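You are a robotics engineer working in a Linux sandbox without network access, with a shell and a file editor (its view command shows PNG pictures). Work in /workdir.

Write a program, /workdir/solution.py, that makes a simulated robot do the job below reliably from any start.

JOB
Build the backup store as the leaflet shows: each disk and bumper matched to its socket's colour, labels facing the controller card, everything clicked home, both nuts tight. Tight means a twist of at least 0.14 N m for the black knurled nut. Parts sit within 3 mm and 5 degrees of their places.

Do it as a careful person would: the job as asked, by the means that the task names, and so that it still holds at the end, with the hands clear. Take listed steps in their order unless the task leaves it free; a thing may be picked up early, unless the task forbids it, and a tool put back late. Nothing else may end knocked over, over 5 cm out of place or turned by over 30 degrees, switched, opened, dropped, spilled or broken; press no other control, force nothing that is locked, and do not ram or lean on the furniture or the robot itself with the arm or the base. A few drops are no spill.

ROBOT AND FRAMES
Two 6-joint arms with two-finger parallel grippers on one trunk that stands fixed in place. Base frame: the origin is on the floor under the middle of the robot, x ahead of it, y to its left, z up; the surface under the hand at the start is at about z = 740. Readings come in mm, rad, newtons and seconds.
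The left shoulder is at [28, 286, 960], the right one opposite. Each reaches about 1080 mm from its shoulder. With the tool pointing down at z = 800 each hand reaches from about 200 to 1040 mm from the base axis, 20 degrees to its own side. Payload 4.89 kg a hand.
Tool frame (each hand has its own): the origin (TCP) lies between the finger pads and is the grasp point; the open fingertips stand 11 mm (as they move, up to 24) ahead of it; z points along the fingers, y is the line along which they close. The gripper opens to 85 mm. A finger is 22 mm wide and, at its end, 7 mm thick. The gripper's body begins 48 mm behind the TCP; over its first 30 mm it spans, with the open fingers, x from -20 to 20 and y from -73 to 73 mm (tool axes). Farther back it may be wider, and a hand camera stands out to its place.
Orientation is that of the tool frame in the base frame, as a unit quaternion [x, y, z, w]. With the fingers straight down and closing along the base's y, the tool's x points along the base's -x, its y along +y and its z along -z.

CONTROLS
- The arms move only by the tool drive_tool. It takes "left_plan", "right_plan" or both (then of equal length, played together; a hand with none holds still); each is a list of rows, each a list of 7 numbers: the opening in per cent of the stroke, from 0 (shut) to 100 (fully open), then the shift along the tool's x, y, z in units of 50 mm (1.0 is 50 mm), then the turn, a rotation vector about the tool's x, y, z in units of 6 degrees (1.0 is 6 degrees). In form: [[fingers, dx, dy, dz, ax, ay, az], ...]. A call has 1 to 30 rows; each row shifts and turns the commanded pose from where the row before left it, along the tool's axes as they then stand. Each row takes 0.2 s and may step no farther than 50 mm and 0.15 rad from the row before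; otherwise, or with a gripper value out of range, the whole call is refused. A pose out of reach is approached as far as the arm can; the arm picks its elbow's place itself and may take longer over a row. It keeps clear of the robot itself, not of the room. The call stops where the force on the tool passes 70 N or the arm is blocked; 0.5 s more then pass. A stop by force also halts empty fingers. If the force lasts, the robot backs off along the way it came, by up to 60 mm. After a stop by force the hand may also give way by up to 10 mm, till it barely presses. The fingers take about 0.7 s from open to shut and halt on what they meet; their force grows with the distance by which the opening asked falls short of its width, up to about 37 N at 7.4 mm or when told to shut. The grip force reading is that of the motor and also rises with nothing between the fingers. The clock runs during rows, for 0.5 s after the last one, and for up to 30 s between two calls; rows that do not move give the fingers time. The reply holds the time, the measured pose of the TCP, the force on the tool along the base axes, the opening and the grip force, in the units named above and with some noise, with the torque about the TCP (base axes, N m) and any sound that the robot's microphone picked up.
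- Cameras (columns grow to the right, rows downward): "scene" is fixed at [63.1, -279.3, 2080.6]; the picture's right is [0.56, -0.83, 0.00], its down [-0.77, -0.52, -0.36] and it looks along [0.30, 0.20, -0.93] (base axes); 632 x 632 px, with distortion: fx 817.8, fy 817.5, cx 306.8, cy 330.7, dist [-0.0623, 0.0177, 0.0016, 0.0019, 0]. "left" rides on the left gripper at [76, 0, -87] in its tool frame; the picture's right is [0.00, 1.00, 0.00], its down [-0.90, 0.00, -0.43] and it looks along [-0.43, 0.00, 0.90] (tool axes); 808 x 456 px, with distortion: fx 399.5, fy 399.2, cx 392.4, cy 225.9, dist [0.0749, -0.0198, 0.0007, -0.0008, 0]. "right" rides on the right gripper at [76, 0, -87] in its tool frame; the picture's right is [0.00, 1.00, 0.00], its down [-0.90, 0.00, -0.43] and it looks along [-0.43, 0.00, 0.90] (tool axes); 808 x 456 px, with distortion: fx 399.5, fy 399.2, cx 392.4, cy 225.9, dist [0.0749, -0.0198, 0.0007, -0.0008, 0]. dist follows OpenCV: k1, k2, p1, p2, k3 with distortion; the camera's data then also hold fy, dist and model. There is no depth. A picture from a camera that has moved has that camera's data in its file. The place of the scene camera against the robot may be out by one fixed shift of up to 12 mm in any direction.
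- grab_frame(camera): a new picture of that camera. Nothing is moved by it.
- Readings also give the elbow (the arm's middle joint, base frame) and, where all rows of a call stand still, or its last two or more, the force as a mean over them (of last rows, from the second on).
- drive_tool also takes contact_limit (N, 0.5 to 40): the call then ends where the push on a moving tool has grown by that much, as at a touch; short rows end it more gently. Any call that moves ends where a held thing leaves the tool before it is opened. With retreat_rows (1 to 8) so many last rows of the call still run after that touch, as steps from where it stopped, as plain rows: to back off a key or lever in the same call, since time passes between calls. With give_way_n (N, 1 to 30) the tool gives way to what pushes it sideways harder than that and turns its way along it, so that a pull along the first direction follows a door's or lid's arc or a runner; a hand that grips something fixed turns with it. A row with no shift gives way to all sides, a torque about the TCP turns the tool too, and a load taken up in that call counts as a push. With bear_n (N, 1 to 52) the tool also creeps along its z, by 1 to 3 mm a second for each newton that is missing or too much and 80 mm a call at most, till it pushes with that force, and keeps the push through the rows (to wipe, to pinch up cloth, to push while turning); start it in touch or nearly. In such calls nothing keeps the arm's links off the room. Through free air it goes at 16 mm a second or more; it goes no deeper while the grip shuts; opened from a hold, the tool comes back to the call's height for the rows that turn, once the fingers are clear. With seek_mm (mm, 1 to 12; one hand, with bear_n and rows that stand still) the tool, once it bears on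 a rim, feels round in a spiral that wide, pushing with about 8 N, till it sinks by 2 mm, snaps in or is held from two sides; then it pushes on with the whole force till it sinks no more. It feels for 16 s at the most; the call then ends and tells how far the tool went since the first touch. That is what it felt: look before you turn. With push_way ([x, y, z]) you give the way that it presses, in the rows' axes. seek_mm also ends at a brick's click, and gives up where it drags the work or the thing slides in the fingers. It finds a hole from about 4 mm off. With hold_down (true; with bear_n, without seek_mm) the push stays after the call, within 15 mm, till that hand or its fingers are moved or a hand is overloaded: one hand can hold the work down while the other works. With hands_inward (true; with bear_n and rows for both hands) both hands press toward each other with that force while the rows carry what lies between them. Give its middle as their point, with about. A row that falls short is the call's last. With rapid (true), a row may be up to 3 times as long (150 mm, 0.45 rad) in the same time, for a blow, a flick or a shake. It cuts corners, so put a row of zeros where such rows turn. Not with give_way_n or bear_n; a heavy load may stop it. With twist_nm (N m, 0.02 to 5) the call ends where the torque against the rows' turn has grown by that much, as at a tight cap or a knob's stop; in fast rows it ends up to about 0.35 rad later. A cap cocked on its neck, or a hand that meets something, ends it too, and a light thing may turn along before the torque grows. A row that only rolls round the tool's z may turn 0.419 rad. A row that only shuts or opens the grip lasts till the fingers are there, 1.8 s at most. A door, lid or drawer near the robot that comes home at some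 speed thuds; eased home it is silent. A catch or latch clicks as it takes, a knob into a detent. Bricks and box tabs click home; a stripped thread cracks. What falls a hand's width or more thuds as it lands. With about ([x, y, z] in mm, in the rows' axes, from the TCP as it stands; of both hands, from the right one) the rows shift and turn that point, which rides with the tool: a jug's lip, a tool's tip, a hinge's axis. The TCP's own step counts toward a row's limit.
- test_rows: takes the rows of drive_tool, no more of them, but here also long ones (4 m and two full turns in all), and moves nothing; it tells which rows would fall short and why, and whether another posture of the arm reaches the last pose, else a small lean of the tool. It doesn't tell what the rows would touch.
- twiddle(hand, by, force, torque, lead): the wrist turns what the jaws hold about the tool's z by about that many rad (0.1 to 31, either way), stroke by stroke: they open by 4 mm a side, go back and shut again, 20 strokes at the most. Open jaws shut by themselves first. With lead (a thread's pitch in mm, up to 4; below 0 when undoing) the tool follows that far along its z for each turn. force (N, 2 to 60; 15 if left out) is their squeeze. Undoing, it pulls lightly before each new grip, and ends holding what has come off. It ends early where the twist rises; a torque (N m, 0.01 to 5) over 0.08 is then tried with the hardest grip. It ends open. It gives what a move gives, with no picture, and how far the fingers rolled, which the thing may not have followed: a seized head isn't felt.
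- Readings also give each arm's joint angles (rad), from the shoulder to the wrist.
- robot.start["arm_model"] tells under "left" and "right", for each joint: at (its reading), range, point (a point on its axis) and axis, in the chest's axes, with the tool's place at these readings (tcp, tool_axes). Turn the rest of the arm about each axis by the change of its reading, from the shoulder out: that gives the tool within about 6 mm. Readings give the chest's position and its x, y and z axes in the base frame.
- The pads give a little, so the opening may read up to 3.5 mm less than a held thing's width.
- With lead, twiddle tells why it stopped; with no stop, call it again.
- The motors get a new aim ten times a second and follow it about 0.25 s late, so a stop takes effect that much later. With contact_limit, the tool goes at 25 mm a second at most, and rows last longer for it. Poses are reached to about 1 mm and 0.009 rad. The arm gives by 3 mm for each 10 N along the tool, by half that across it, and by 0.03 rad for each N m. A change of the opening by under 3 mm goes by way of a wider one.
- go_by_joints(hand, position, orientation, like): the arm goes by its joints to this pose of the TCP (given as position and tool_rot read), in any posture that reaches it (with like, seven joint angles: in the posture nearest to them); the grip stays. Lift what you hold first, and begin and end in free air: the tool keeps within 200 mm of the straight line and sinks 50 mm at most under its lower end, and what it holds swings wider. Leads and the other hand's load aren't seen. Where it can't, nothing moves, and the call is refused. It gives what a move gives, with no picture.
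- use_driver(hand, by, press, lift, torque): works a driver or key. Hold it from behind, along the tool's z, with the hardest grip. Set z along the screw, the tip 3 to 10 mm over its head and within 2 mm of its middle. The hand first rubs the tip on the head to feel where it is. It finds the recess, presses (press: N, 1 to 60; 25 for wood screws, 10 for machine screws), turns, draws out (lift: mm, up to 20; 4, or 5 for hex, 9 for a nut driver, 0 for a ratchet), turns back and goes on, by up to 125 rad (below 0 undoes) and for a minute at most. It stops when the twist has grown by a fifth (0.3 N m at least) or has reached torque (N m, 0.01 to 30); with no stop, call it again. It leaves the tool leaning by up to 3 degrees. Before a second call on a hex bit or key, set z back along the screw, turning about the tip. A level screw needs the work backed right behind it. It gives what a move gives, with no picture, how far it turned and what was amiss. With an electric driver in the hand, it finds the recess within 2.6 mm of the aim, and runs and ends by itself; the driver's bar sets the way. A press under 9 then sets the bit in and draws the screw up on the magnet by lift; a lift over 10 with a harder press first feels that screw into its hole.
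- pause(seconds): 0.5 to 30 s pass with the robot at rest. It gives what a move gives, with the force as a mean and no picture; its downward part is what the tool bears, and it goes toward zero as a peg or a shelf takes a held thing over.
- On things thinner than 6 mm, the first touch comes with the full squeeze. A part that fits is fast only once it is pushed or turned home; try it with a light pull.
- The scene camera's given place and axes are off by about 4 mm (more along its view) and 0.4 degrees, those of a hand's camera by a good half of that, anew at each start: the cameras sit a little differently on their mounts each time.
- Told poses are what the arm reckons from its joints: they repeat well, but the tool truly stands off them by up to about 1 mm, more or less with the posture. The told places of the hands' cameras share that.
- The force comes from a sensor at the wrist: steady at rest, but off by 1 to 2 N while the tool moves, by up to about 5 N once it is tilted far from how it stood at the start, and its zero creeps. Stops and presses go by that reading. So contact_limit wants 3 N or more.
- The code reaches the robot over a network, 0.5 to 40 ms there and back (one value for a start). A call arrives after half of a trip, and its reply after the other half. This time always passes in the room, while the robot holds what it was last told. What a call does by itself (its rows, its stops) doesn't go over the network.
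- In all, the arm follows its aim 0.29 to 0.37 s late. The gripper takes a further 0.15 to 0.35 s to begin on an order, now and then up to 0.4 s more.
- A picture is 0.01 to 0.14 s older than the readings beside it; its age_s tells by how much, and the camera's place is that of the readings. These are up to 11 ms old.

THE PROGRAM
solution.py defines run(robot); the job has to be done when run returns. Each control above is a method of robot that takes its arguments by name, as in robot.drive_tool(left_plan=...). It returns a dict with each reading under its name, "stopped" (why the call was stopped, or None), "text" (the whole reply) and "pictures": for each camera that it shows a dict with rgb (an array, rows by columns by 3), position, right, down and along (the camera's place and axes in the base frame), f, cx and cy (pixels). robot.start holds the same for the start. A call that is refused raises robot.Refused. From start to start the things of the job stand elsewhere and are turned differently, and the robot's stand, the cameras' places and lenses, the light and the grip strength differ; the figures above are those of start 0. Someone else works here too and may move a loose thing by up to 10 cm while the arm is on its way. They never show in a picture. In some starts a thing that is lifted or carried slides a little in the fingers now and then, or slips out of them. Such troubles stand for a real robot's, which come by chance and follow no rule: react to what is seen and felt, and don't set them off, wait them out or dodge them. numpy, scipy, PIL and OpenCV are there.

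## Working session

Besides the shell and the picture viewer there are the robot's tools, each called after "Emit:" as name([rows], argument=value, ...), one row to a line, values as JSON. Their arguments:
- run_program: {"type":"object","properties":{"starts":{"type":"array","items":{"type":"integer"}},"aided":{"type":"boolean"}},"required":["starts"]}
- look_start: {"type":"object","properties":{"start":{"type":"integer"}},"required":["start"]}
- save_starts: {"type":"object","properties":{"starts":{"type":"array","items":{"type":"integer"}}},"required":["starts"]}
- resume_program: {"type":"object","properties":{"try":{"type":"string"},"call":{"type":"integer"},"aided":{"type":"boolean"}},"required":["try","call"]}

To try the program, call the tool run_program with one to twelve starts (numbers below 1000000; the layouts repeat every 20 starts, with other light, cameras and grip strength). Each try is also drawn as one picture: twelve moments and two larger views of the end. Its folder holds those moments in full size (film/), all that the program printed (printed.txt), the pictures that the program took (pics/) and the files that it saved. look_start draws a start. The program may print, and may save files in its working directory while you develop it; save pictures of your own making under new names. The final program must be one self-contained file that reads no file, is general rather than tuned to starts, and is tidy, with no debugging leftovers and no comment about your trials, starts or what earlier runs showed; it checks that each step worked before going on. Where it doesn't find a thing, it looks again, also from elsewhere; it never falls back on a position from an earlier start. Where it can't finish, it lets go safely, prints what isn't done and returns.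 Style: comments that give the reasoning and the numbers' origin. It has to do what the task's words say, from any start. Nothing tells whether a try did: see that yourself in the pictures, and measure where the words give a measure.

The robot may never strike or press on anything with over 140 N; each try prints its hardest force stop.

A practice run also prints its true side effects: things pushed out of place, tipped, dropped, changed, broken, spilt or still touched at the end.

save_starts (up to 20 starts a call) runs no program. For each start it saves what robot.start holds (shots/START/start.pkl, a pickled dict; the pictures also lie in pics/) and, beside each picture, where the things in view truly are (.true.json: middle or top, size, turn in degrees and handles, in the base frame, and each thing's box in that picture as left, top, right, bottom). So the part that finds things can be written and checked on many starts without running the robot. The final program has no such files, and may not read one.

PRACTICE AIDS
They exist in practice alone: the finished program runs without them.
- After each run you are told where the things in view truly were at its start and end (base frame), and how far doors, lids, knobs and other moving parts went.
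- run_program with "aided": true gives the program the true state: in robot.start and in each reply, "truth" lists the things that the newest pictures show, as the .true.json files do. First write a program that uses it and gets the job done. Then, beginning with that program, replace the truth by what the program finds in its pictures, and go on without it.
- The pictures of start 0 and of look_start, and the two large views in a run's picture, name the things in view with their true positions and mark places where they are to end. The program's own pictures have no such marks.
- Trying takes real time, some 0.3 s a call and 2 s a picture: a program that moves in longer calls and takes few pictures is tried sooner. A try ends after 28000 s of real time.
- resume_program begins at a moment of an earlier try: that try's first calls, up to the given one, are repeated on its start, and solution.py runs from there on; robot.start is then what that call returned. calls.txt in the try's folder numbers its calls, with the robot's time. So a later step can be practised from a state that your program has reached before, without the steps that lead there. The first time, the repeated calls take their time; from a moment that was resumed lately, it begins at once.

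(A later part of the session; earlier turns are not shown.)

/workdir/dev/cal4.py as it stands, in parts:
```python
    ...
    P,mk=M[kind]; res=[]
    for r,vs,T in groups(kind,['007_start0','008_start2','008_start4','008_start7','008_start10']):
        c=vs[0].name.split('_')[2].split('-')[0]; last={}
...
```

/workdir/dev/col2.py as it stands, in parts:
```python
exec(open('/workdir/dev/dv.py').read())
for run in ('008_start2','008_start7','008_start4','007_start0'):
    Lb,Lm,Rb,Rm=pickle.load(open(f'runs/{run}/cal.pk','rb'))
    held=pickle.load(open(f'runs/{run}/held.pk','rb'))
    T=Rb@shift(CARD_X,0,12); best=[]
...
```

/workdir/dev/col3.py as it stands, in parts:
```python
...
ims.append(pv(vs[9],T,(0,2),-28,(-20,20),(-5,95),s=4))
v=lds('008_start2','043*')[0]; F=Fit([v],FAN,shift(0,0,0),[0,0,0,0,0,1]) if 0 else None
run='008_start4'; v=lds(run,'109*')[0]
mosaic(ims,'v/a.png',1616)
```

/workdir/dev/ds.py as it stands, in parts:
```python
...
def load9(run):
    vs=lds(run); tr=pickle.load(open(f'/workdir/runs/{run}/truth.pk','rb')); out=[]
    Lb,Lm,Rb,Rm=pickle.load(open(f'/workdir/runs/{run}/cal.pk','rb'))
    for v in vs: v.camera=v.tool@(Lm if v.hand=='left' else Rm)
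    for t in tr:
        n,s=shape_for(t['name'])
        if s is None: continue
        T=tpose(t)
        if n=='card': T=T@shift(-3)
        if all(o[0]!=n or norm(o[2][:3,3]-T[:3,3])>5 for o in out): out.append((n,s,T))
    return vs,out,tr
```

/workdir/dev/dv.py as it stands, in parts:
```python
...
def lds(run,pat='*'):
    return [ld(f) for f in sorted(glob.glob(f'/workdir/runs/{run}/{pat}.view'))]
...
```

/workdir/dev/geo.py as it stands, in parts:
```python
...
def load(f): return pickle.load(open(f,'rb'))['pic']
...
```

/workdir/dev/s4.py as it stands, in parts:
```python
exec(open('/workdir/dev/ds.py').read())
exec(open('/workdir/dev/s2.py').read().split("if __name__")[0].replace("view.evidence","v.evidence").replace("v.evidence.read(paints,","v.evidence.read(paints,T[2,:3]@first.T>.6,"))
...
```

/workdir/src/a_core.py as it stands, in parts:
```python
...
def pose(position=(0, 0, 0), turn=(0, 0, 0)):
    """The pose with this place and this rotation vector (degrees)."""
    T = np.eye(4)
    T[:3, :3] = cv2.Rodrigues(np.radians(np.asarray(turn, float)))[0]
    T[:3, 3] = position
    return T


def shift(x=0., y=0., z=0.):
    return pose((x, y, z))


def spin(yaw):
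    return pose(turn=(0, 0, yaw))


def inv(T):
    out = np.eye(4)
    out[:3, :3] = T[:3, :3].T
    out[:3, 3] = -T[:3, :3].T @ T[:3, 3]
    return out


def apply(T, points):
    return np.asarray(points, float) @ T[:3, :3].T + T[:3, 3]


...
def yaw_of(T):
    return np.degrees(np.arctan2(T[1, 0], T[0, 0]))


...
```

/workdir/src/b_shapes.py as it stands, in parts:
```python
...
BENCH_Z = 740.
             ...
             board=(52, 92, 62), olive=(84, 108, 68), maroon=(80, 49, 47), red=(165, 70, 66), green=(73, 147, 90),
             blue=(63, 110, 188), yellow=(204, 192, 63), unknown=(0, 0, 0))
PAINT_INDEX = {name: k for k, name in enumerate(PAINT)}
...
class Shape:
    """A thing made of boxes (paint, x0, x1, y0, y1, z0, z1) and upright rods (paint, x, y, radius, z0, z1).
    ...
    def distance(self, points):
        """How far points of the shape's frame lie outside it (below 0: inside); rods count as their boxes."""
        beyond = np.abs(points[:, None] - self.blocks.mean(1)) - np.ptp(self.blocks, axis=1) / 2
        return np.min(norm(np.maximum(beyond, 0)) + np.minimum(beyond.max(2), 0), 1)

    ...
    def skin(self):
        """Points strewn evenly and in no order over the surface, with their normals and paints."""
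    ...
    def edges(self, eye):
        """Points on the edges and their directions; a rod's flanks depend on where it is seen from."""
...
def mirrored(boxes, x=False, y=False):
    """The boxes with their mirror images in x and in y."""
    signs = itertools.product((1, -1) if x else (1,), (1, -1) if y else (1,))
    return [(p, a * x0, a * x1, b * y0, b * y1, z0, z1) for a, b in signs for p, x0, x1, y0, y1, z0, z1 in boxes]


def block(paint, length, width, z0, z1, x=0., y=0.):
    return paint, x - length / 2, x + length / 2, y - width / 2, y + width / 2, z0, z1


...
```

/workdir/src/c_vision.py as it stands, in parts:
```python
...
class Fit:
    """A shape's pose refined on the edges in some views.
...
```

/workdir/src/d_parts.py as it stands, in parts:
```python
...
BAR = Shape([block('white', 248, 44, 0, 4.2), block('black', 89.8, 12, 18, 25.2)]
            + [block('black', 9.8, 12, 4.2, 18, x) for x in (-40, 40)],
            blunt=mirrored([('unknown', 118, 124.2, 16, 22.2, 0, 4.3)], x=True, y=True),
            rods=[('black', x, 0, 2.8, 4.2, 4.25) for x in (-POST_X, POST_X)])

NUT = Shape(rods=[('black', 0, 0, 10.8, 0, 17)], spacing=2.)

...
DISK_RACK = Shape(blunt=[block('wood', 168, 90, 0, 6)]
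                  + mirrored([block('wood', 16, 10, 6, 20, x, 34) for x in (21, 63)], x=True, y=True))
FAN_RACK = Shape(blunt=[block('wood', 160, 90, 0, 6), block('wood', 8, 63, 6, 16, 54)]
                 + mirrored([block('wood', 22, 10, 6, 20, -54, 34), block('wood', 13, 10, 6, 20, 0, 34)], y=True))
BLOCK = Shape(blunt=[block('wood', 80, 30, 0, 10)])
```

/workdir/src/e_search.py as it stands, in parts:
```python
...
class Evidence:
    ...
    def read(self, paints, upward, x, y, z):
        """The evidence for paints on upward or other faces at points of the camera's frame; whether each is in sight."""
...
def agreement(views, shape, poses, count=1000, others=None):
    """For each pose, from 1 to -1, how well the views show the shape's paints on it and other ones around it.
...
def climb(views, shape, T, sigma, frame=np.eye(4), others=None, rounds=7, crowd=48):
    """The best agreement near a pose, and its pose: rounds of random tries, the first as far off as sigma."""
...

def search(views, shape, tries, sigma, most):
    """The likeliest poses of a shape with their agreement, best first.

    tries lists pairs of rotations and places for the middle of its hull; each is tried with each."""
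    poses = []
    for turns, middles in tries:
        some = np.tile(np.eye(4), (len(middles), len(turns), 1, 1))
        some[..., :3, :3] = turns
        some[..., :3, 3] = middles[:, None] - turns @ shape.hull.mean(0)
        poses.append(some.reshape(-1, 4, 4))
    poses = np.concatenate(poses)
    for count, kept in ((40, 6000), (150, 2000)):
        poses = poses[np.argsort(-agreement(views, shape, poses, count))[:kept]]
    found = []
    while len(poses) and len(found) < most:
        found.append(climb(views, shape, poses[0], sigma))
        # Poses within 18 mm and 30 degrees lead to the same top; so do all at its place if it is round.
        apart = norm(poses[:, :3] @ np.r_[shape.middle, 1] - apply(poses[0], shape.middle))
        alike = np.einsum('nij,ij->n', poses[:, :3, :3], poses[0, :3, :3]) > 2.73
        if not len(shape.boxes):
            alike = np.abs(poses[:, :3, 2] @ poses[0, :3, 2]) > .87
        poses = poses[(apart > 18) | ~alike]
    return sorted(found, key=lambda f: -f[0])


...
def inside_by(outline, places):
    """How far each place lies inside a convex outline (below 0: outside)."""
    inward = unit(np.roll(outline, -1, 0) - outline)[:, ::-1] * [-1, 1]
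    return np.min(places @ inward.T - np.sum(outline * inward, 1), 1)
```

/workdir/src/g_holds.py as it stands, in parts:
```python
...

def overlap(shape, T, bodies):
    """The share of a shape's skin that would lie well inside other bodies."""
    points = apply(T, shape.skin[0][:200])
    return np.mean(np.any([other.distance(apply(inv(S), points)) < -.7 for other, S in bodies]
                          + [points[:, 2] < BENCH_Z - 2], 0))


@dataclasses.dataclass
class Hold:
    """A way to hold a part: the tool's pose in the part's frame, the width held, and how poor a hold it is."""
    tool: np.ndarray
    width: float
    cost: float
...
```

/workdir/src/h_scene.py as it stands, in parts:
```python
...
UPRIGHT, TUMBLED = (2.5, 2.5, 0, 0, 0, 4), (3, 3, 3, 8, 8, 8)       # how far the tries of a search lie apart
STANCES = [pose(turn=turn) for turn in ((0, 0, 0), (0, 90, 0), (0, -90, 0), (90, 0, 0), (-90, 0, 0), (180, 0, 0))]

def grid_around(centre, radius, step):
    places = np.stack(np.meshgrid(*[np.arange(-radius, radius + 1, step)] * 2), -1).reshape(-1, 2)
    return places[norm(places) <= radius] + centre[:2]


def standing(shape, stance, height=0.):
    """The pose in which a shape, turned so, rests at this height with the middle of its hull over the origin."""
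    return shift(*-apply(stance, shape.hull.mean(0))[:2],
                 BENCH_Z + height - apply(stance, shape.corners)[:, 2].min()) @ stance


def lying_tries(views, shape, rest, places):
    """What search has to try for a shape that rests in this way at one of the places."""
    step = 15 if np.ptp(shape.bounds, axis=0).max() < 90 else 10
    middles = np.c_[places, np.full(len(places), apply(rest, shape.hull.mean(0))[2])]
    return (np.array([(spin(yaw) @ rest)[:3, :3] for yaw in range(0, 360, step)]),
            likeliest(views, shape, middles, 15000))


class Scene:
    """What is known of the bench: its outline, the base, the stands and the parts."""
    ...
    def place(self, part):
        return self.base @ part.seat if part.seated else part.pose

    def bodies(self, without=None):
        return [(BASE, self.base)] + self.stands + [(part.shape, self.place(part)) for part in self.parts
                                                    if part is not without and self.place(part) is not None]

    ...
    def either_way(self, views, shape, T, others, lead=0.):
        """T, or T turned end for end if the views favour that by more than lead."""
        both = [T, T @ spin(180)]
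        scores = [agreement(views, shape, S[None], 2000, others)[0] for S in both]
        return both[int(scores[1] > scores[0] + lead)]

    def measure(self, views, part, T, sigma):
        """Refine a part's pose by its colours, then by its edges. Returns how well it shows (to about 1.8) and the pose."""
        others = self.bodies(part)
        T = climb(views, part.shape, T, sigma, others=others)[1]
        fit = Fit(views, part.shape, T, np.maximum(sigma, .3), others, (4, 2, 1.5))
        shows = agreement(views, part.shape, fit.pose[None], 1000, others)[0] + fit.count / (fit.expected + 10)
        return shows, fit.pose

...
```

View /workdir/v/a.png

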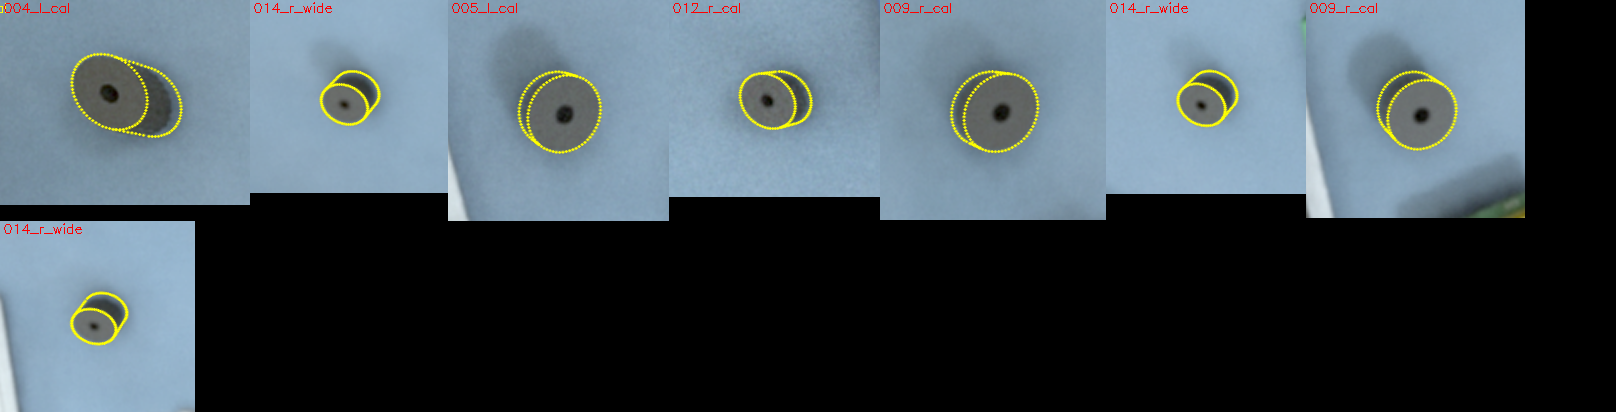

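```bash
cd /workdir; python3 - <<'E'
s=open('src/b_shapes.py').read()
s=s.replace("blue=(63, 110, 188), yellow=(204, 192, 63), unknown","blue=(63, 110, 188), yellow=(204, 192, 63), knurl=(66, 69, 67), unknown")
s+='''

def overlap(shape, T, bodies):
    """The share of a shape's skin that would lie well inside other bodies or the bench."""
    points = apply(T, shape.skin[0][:200])
    within = points[:, 2] < BENCH_Z - 2
    for other, S in bodies:
        own = apply(inv(S), points)
        if np.all((own.max(0) > other.bounds[0]) & (own.min(0) < other.bounds[1])):
            within |= other.distance(own) < -.7
    return within.mean()
'''
open('src/b_shapes.py','w').write(s)
s=open('src/g_holds.py').read()
a=s.index("def overlap"); b=s.index("@dataclasses")
s=s[:a]+s[b:]
open('src/g_holds.py','w').write(s)
s=open('src/d_parts.py').read().replace("NUT = Shape(rods=[('black'","NUT = Shape(rods=[('knurl'")
open('src/d_parts.py','w').write(s)
s=open('src/e_search.py').read()
s=s.replace("def search(views, shape, tries, sigma, most):\n    \"\"\"The likeliest poses of a shape with their agreement, best first.","def search(views, shape, tries, sigma, most, others=()):\n    \"\"\"The likeliest poses of a shape that the other bodies leave room for, with their agreement, best first.")
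s=s.replace("((40, 6000), (150, 2000))","((40, 15000), (150, 4000))")
s=s.replace("        found.append(climb(views, shape, poses[0], sigma))\n","        if overlap(shape, poses[0], others) < .15:\n            found.append(climb(views, shape, poses[0], sigma))\n")
open('src/e_search.py','w').write(s)
s=open('src/h_scene.py').read()
a=s.index("    def measure("); 
s=s[:a]+'''    def measure(self, views, part, T, sigma, shape=None):
        """Refine a part's pose by its colours, then by its edges. Returns how well it shows and the pose.

        The first is the agreement plus the share of the edges found: over 1.2 for a part in plain sight."""
        others, shape = self.bodies(part), shape or part.shape
        T = climb(views, shape, T, sigma, others=others)[1]
        fit = Fit(views, shape, T, np.maximum(sigma, .3), others, (4, 2, 1.5))
        return agreement(views, shape, fit.pose[None], 1000, others)[0] + fit.count / (fit.expected + 10), fit.pose

    def free(self, places, part, margin):
        """Those of the places that lie on the bench and under no other known thing."""
        keep = inside_by(self.outline, places) > -25            # the bench has a rim of another colour
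        for shape, T in self.bodies(part):
            if shape not in dict(self.stands) or not part.stand:
                own = apply(inv(T), np.c_[places, np.full(len(places), apply(T, shape.middle)[2])])
                keep &= ~np.all((own > shape.bounds[0] - margin) & (own < shape.bounds[1] + margin), 1)
        return places[keep]

    def find(self, part, views, centre, radius):
        """Search the views for a part that stands as at the start, within radius of the centre. True if found."""
        part.pose, shape = None, part.waiting
        places = self.free(grid_around(centre, radius, 8. if shape is BAR else 4.), part, 3)
        tries = [lying_tries(views, shape, standing(shape, STANCES[0], part.stand), places)]
        found = search(views, shape, tries, UPRIGHT, 8, self.bodies(part))
        shown = [self.measure(views, part, T, (1, 1, .3, 1, 1, 1), shape)
                 for score, T in found[:5] if score > found[0][0] - .25]
        part.shown = shown
        shows, T = max(shown + [(0, None)], key=lambda s: s[0])
        if shows > SHOWS:
            part.pose = T
        return part.pose is not None

    def find_all(self, views):
        """Search for every part that is not known yet; the plainest first, which rule out places for the rest."""
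        for kind in ('backplane', 'disk', 'filter', 'fan', 'bar', 'bumper', 'wall', 'card', 'nut'):
            some = [part for part in self.parts if part.name.endswith(kind)]
            for part in some:
                if self.place(part) is None:
                    self.find(part, views, self.base[:3, 3], 620)
            stand = dict(disk=DISK_RACK, filter=FAN_RACK, backplane=BLOCK).get(kind)
            if stand and all(part.pose is not None for part in some) and stand not in dict(self.stands):
                middle = np.mean([part.pose[:2, 3] for part in some], 0)
                self.stands.append((stand, shift(*middle, BENCH_Z) @ spin(yaw_of(some[0].pose))))
        for part in self.parts:
            if len(part.turns) == 1 and part.pose is not None and not part.seated:
                part.pose = self.either_way(views, part.shape, part.pose, self.bodies(part))
'''
s=s.replace("STANCES =","SHOWS = .95                 # a part counts as seen from this measure on; look-alikes stay under about 1\nSTANCES =",1)
open('src/h_scene.py','w').write(s)
s=open('src/d_parts.py').read()
s=s.replace("""[block('wood', 160, 90, 0, 6), block('wood', 8, 63, 6, 16, 54)]
                 + mirrored([block('wood', 22, 10, 6, 20, -54, 34), block('wood', 13, 10, 6, 20, 0, 34)], y=True))""","""[block('wood', 160, 90, 0, 6)]
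                 + mirrored([block('wood', 22, 10, 6, 20, 54, 34), block('wood', 13, 10, 6, 20, 0, 34)], x=True, y=True))""")
open('src/d_parts.py','w').write(s)
E
export OMP_NUM_THREADS=1; (python3 dev/s3.py 0 > o0 & python3 dev/s3.py 1 > o1; wait); cat o0 o1 | sed 's/base \[[^]]*\]//'
```

```text
0 83s  3 bae 1.60 wal 1.51/1.44 wal 1.44/1.00 fan 1.56 fir 1.45 cad 1.50/0.69 yek 1.45 blk 1.41 grk 1.48 rek 1.46 yer 1.87 blr 1.82 grr 1.84 rer 1.78 bar 1.68 nut 1.35/1.32 nut 1.32/0.98
13 73s  5 bae 1.47 wal 1.50/1.41 wal 1.41 fan 1.55 fir 1.47 cad 1.37/0.84 yek 1.57 blk 1.60 grk 1.44 rek 1.57 yer 1.73 blr 1.71 grr 1.86 rer 1.87 bar 1.76 nut 1.51/1.23 nut 1.23
16 76s  5 bae 1.54 wal 1.48/1.42 wal 1.42/0.94 fan 1.69 fir 1.56 cad 1.52/0.95 yek 1.62 blk 1.61 grk 1.59 rek 1.61 yer 1.76 blr 1.73 grr 1.78 rer 1.77 bar 1.70 nut 1.43/1.43 nut 1.43/0.95
19 75s  6 bae 1.64 wal 1.51/1.51 wal 1.51 fan 1.64 fir 1.54 cad 1.48/0.73 ERR(2,0) yek 1.57 blk 1.54 grk 1.43 rek 1.58 yer 1.75 blr 1.83 grr 1.83 rer 1.87 bar 1.77 nut 1.50/1.37 nut 1.37 ERR(1,9)
12 83s  3 bae 1.53 wal 1.57/1.50 wal 1.50/0.99 fan 1.63 fir 1.48 cad 1.37/0.76 yek 1.68 blk 1.48 ERR(3,1) grk 1.46 ERR(2,0) rek 1.63 yer 1.78 blr 1.86 grr 1.85 rer 1.75 bar 1.78 nut 1.52/1.42 nut 1.42/1.14
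15 66s  3 bae 1.52 wal 1.54/1.37 wal 1.37 ERR(2,0) fan 1.64/0.51 fir 1.54/0.50 cad 1.51/0.77 yek 1.63 blk 1.56 grk 1.65 rek 1.61 ERR(4,1) yer 1.61 blr 1.65 grr 1.75 rer 1.79 bar 1.76 nut 1.38/1.35 nut 1.35/1.05
17 76s  4 bae 1.48 wal 1.54/1.51 wal 1.51 fan 1.62 fir 1.53 cad 1.42/0.74 ERR(2,1) yek 1.61 blk 1.63 grk 1.39 rek 1.62 ERR(2,0) yer 1.79 blr 1.77 grr 1.85 rer 1.71 bar 1.65 nut 1.34/1.02 nut 1.02/0.67
5 83s  5 bae 1.57 wal 1.41/1.39 wal 1.39/0.65 fan 1.54/0.62 fir 1.56 cad 1.42/0.44 yek 1.69 blk 1.59 grk 1.53 ERR(3,0) rek 1.61 yer 1.67 blr 1.69 grr 1.86 rer 1.79 bar 1.73 nut 1.39/1.22 nut 1.22/0.77
```

```bash
cd /workdir; cat > dev/h1.py <<'E'
exec(open('/workdir/dev/ds.py').read())
rows={}
for run in ('007_start0','008_start2','008_start7','008_start10','008_start4'):
    Lb,Lm,Rb,Rm=pickle.load(open(f'runs/{run}/cal.pk','rb')); held=pickle.load(open(f'runs/{run}/held.pk','rb'))
    sc=Scene(); sc.base=Lb
    for v in lds(run,'*hover*'):
        name=v.name.split('_')[2].replace('-',' '); p=[p for p in sc.parts if p.name==name and not p.seated]
        if not p: continue
        p=p[0]; H=held[int(v.name[:3])]
        if name=='nut': H=H
        oth=sc.bodies(p); T=v.tool@H; r=[]
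        for sig in ((.5,.3,.5,.3,.5,.3),(3,.3,3,.4,3,.5)):
            f=Fit([v],p.shape,T,sig,oth,frame=v.tool); d=v.tool[:3,:3].T@(f.pose[:3,3]-T[:3,3]); r+=[*d,f.step[4],f.share]
        a=[agreement([v],p.shape,S[None],1000,oth)[0] for S in (f.pose,f.pose@spin(180))]
        rows.setdefault(name.split()[-1],[]).append(r+[f.count]+a); p.seated=True
for n,r in rows.items():
    r=np.array(r); print('%-9s'%n,'mean',r.mean(0),'\n          sd  ',r.std(0))
E
python3 dev/h1.py
```

```text
backplane mean [  0.01   0.13  -0.35  -0.01   0.9   -0.08   0.14  -0.45  -0.47   0.88 137.8    0.46  -0.53] 
          sd   [ 0.27  0.22  0.24  0.19  0.03  0.28  0.22  0.23  0.41  0.04 12.32  0.04  0.  ]
wall      mean [  1.04   0.17  -0.67   0.45   0.57   1.41   0.18  -0.88   0.66   0.58 153.     0.29   0.37] 
          sd   [0.29 0.29 0.21 0.25 0.02 0.17 0.33 0.21 0.17 0.02 6.77 0.02 0.02]
fan       mean [ -0.09   0.2   -0.66   0.09   0.92  -0.07   0.21  -0.71   0.08   0.92 108.6    0.52   0.28] 
          sd   [0.16 0.21 0.31 0.06 0.02 0.17 0.21 0.36 0.07 0.03 2.94 0.03 0.01]
filter    mean [-0.18  0.01  0.   -0.03  0.67 -0.15 -0.03  0.03  0.01  0.67 67.    0.24  0.32] 
          sd   [0.12 0.29 0.15 0.11 0.08 0.24 0.3  0.19 0.27 0.09 8.9  0.07 0.06]
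card      mean [  0.98  -0.03   0.47   0.8    0.91   1.2   -0.03   0.7    1.11   0.91 144.6    0.36  -0.45] 
          sd   [0.24 0.2  0.17 0.1  0.01 0.25 0.2  0.19 0.1  0.01 2.58 0.05 0.  ]
disk      mean [  0.14   0.07   0.08  -0.07   0.84   0.14   0.07   0.1   -0.06   0.84 284.15   0.47   0.22] 
          sd   [ 0.23  0.37  0.27  0.25  0.04  0.22  0.37  0.3   0.27  0.04 18.5   0.01  0.01]
bumper    mean [ 0.39  0.   -0.24 -0.16  0.89 -0.4  -0.    0.49 -0.95  0.94 84.35  0.58  0.57] 
          sd   [0.56 0.03 0.63 0.61 0.09 2.13 0.02 2.15 1.84 0.03 3.42 0.06 0.06]
bar       mean [-0.07  0.05 -0.15 -0.03  0.93 -0.08  0.05 -0.26 -0.14  0.93 55.4   0.55  0.57] 
          sd   [0.19 0.21 0.18 0.11 0.03 0.19 0.21 0.28 0.16 0.04 2.33 0.01 0.01]
nut       mean [-0.14  0.19 -0.1   0.01  0.48  0.17  0.18 -0.36  0.51  0.49 34.71  0.01 -0.01] 
          sd   [0.19 0.18 0.13 0.08 0.04 0.7  0.18 0.59 0.64 0.05 2.96 0.02 0.01]
```

```bash
cd /workdir; ls; wc -l src/*.py dev/*.py; cat dev/mk.sh; cat src/a_core.py src/b_shapes.py
```

```text
__pycache__
dev
o0
o1
pics
runs
shots
solution.py
src
src_old1
start0
v
    62 src/a_core.py
   149 src/b_shapes.py
   227 src/c_vision.py
    89 src/d_parts.py
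   194 src/e_search.py
   150 src/f_hand.py
   119 src/g_holds.py
   102 src/h_scene.py
    26 dev/cal1.py
    19 dev/cal2.py
    23 dev/cal3.py
    33 dev/cal4.py
    26 dev/col.py
    15 dev/col2.py
    12 dev/col3.py
    38 dev/ds.py
   137 dev/dv.py
    16 dev/e1.py
    47 dev/e2.py
    39 dev/e3.py
    22 dev/e4.py
   103 dev/e5.py
   133 dev/e6.py
   177 dev/e7.py
    38 dev/e8.py
    35 dev/geo.py
    17 dev/h1.py
    20 dev/reach.py
    25 dev/rec.py
    30 dev/s1.py
    23 dev/s2.py
    18 dev/s3.py
    14 dev/s4.py
     6 dev/show.py
     7 dev/t1.py
     9 dev/t2.py
    23 dev/t3.py
     3 dev/t4.py
    11 dev/t5.py
     9 dev/t6.py
    20 dev/vw.py
    61 dev/xlib.py
  2327 total
#!/bin/bash
# mk.sh main.py : development build
cd /workdir; cat src/[a-f]*.py dev/rec.py "$@" > solution.py; python3 -m py_compile solution.py
import dataclasses
import functools
import itertools

import cv2
import numpy as np
from scipy.spatial.transform import Rotation


# ------------------------------------------------------------------ poses
# A pose is a 4 x 4 matrix, in mm. Angles are in degrees unless a name says otherwise.

def pose(position=(0, 0, 0), turn=(0, 0, 0)):
    """The pose with this place and this rotation vector (degrees)."""
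    T = np.eye(4)
    T[:3, :3] = cv2.Rodrigues(np.radians(np.asarray(turn, float)))[0]
    T[:3, 3] = position
    return T


def shift(x=0., y=0., z=0.):
    return pose((x, y, z))


def spin(yaw):
    return pose(turn=(0, 0, yaw))


def inv(T):
    out = np.eye(4)
    out[:3, :3] = T[:3, :3].T
    out[:3, 3] = -T[:3, :3].T @ T[:3, 3]
    return out


def apply(T, points):
    return np.asarray(points, float) @ T[:3, :3].T + T[:3, 3]


def turn_of(T):
    return Rotation.from_matrix(T[:3, :3]).as_rotvec(degrees=True)


def yaw_of(T):
    return np.degrees(np.arctan2(T[1, 0], T[0, 0]))


def wrap(angle):
    return (angle + 180.) % 360. - 180.


def norm(v):
    return np.linalg.norm(v, axis=-1)


def unit(v):
    return v / np.maximum(norm(v), 1e-9)[..., None]


def nudged(T, x, pivot):
    """T shifted by x[:3] and turned by x[3:] about the pivot, all in the frame that T maps into."""
    return shift(*(pivot + x[:3])) @ pose(turn=x[3:6]) @ shift(*-pivot) @ T


# ------------------------------------------------------------------ shapes

BENCH_Z = 740.

# How the upward faces look once a picture is scaled so that the bench has its colour below.
PAINT = dict(bench=(100, 135, 165), white=(185, 203, 211), black=(53, 56, 55), mat=(62, 66, 67), slate=(57, 66, 75),
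             silver=(175, 194, 206), steel=(165, 176, 172), paper=(184, 199, 200), wood=(155, 135, 100),
             board=(52, 92, 62), olive=(84, 108, 68), maroon=(80, 49, 47), red=(165, 70, 66), green=(73, 147, 90),
             blue=(63, 110, 188), yellow=(204, 192, 63), knurl=(66, 69, 67), unknown=(0, 0, 0))
PAINT_INDEX = {name: k for k, name in enumerate(PAINT)}
PAINT_RGB = np.array(list(PAINT.values()), float)


def enter_boxes(boxes, origin, rays):
    """For rays x boxes (each a low and a high corner): where the ray enters (inf: never), and through which axis."""
    steep = 1 / np.where(np.abs(rays) < 1e-9, 1e-9, rays)[:, None]
    a, b = (boxes[:, 0] - origin) * steep, (boxes[:, 1] - origin) * steep
    first, last = np.minimum(a, b), np.maximum(a, b).min(2)
    t = first.max(2)
    return np.where((t <= last) & (last > 0), t, np.inf), first.argmax(2)


class Shape:
    """A thing made of boxes (paint, x0, x1, y0, y1, z0, z1) and upright rods (paint, x, y, radius, z0, z1).

    Boxes under blunt are rounded or bevelled in fact: they hide things, but give no edges to measure."""

    def __init__(self, boxes=(), rods=(), blunt=(), spacing=2.5, hull=None):
        every = list(boxes) + list(blunt)
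        self.boxes = np.sort(np.array([b[1:] for b in every], float).reshape(-1, 3, 2), 2).transpose(0, 2, 1)
        self.rods = np.array([r[1:] for r in rods], float).reshape(-1, 5)
        self.paints = np.array([PAINT_INDEX[p[0]] for p in every + list(rods)])
        around = [[(x - r, y - r, z0), (x + r, y + r, z1)] for x, y, r, z0, z1 in self.rods]
        self.blocks = np.r_[self.boxes, np.reshape(around, (-1, 2, 3))]
        self.bounds = np.array([self.blocks[:, 0].min(0), self.blocks[:, 1].max(0)])
        self.middle, self.spacing = self.bounds.mean(0), spacing
        self.hull = self.blocks[0] if hull is None else np.reshape(block('', *hull)[1:], (3, 2)).T
        self.corners = np.array(list(itertools.product(*self.bounds.T)))
        points, tangents = [np.zeros((0, 3))], [np.zeros((0, 3))]
        for box, axis in itertools.product(self.boxes[:len(boxes)], range(3)):
            spans = [self.stations(*box[:, k]) if k == axis else box[:, k] for k in range(3)]
            points.append(np.reshape(list(itertools.product(*spans)), (-1, 3)))
            tangents.append(np.tile(np.eye(3)[axis], (len(points[-1]), 1)))
        for x, y, r, z0, z1 in self.rods:
            angle = np.linspace(0, 2 * np.pi, max(12, int(4 * np.pi * r / spacing)), endpoint=False)
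            for z in (z0, z1):
                points.append(np.c_[x + r * np.cos(angle), y + r * np.sin(angle), np.full(len(angle), z)])
                tangents.append(np.c_[-np.sin(angle), np.cos(angle), 0 * angle])
        self.points, self.tangents = np.concatenate(points), np.concatenate(tangents)

    def stations(self, low, high):
        """Places along an edge, away from its corners."""
        if high - low < 2.5:
            return np.zeros(0)
        count = int(np.clip(round((high - low) / self.spacing), 2, 30))
        return low + (high - low) * (np.arange(count) + 1) / (count + 1)

    def distance(self, points):
        """How far points of the shape's frame lie outside it (below 0: inside); rods count as their boxes."""
        beyond = np.abs(points[:, None] - self.blocks.mean(1)) - np.ptp(self.blocks, axis=1) / 2
        return np.min(norm(np.maximum(beyond, 0)) + np.minimum(beyond.max(2), 0), 1)

    def skin(self):
        """Points strewn evenly and in no order over the surface, with their normals and paints."""
        random = np.random.default_rng(0)
        size = np.ptp(self.blocks, axis=1)
        area = (size.prod(1)[:, None] / size).ravel()
        part, axis = np.divmod(random.choice(len(area), 8000, p=area / area.sum()), 3)
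        normals = np.eye(3)[axis] * random.choice([-1, 1], (len(part), 1))
        within = np.where(normals == 0, random.uniform(-1, 1, normals.shape), normals)
        rod, flank = part >= len(self.boxes), (part >= len(self.boxes)) & (axis < 2)
        within[flank, :2] = normals[flank, :2] = unit(within[flank, :2])
        points = self.blocks[part].mean(1) + within * size[part] / 2
        bare = np.where(rod, norm(within[:, :2]) < 1.001, self.distance(points + .02 * normals) > 0)
        return points[bare], normals[bare], self.paints[part[bare]]

    def edges(self, eye):
        """Points on the edges and their directions; a rod's flanks depend on where it is seen from."""
        points, tangents = [self.points], [self.tangents]
        for x, y, r, z0, z1 in self.rods:
            toward = np.arctan2(eye[1] - y, eye[0] - x)
            half = np.arccos(min(1., r / max(np.hypot(eye[0] - x, eye[1] - y), 1e-6)))
            z = self.stations(z0, z1)
            for angle in (toward - half, toward + half):
                points.append(np.c_[0 * z + x + r * np.cos(angle), 0 * z + y + r * np.sin(angle), z])
                tangents.append(np.tile([0., 0., 1.], (len(z), 1)))
        return np.concatenate(points), np.concatenate(tangents)

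    def hit(self, origin, rays):
        """Distance, paint and normal where rays, in the shape's frame, meet it."""
        row = np.arange(len(rays))
        t, axis = enter_boxes(self.blocks, origin, rays)
        flank = np.zeros(t.shape, bool)
        for k, (x, y, r, _, _) in enumerate(self.rods, len(self.boxes)):
            o, d = origin[:2] - (x, y), rays[:, :2]
            a, b = np.maximum(np.sum(d * d, 1), 1e-12), d @ o
            root = np.sqrt(np.maximum(b * b - a * (o @ o - r * r), 0))
            enter, leave = (-b - root) / a, (-b + root) / a
            flank[:, k] = enter > t[:, k] - 1e-6
            meet = np.maximum(enter, np.minimum(t[:, k], 1e6))
            z = origin[2] + meet * rays[:, 2]
            within = (root > 0) & (meet < leave) & (np.abs(z - self.blocks[k, :, 2].mean())
                                                    < np.ptp(self.blocks[k, :, 2]) / 2 + 1e-3)
            t[:, k] = np.where(within, meet, np.inf)
        first = t.argmin(1)
        t = t[row, first]
        normal = -np.eye(3)[axis[row, first]] * np.sign(rays)
        outward = (origin + np.minimum(t, 1e6)[:, None] * rays - self.blocks[first].mean(1)) * [1, 1, 0]
        return t, self.paints[first], np.where(flank[row, first][:, None], unit(outward), normal)


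def mirrored(boxes, x=False, y=False):
    """The boxes with their mirror images in x and in y."""
    signs = itertools.product((1, -1) if x else (1,), (1, -1) if y else (1,))
    return [(p, a * x0, a * x1, b * y0, b * y1, z0, z1) for a, b in signs for p, x0, x1, y0, y1, z0, z1 in boxes]


def block(paint, length, width, z0, z1, x=0., y=0.):
    return paint, x - length / 2, x + length / 2, y - width / 2, y + width / 2, z0, z1


def fingertip(opening):
    """How far the fingertips stand ahead of the TCP: each swings on a link 57 mm long (11 mm open, 24 shut)."""
    return np.sqrt(57. ** 2 - (opening / 2 - 5.) ** 2) - 32.3


def gripper_bodies(view):
    """What the hand's own fingers hide in its picture: the pads, their backing and the links, with a margin."""
    if view.tool is None:
        return []
    y, z = view.opening / 2, fingertip(view.opening)
    boxes = [('unknown', -12, 12, y - .3, y + 9, z - 39, z + 1), ('unknown', -10, 10, y + 6, y + 15, z - 39, z - 3),
             ('unknown', -21, 21, y - 1, y + 24, z - 60, z - 34), ('unknown', -21, 21, y, 78, z - 75, z - 42),
             ('unknown', -22, 22, -75, 75, -80, -38)]
    return [(Shape(blunt=mirrored(boxes, y=True)), view.tool)]


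def overlap(shape, T, bodies):
    """The share of a shape's skin that would lie well inside other bodies or the bench."""
    points = apply(T, shape.skin[0][:200])
    within = points[:, 2] < BENCH_Z - 2
    for other, S in bodies:
        own = apply(inv(S), points)
        if np.all((own.max(0) > other.bounds[0]) & (own.min(0) < other.bounds[1])):
            within |= other.distance(own) < -.7
    return within.mean()
```

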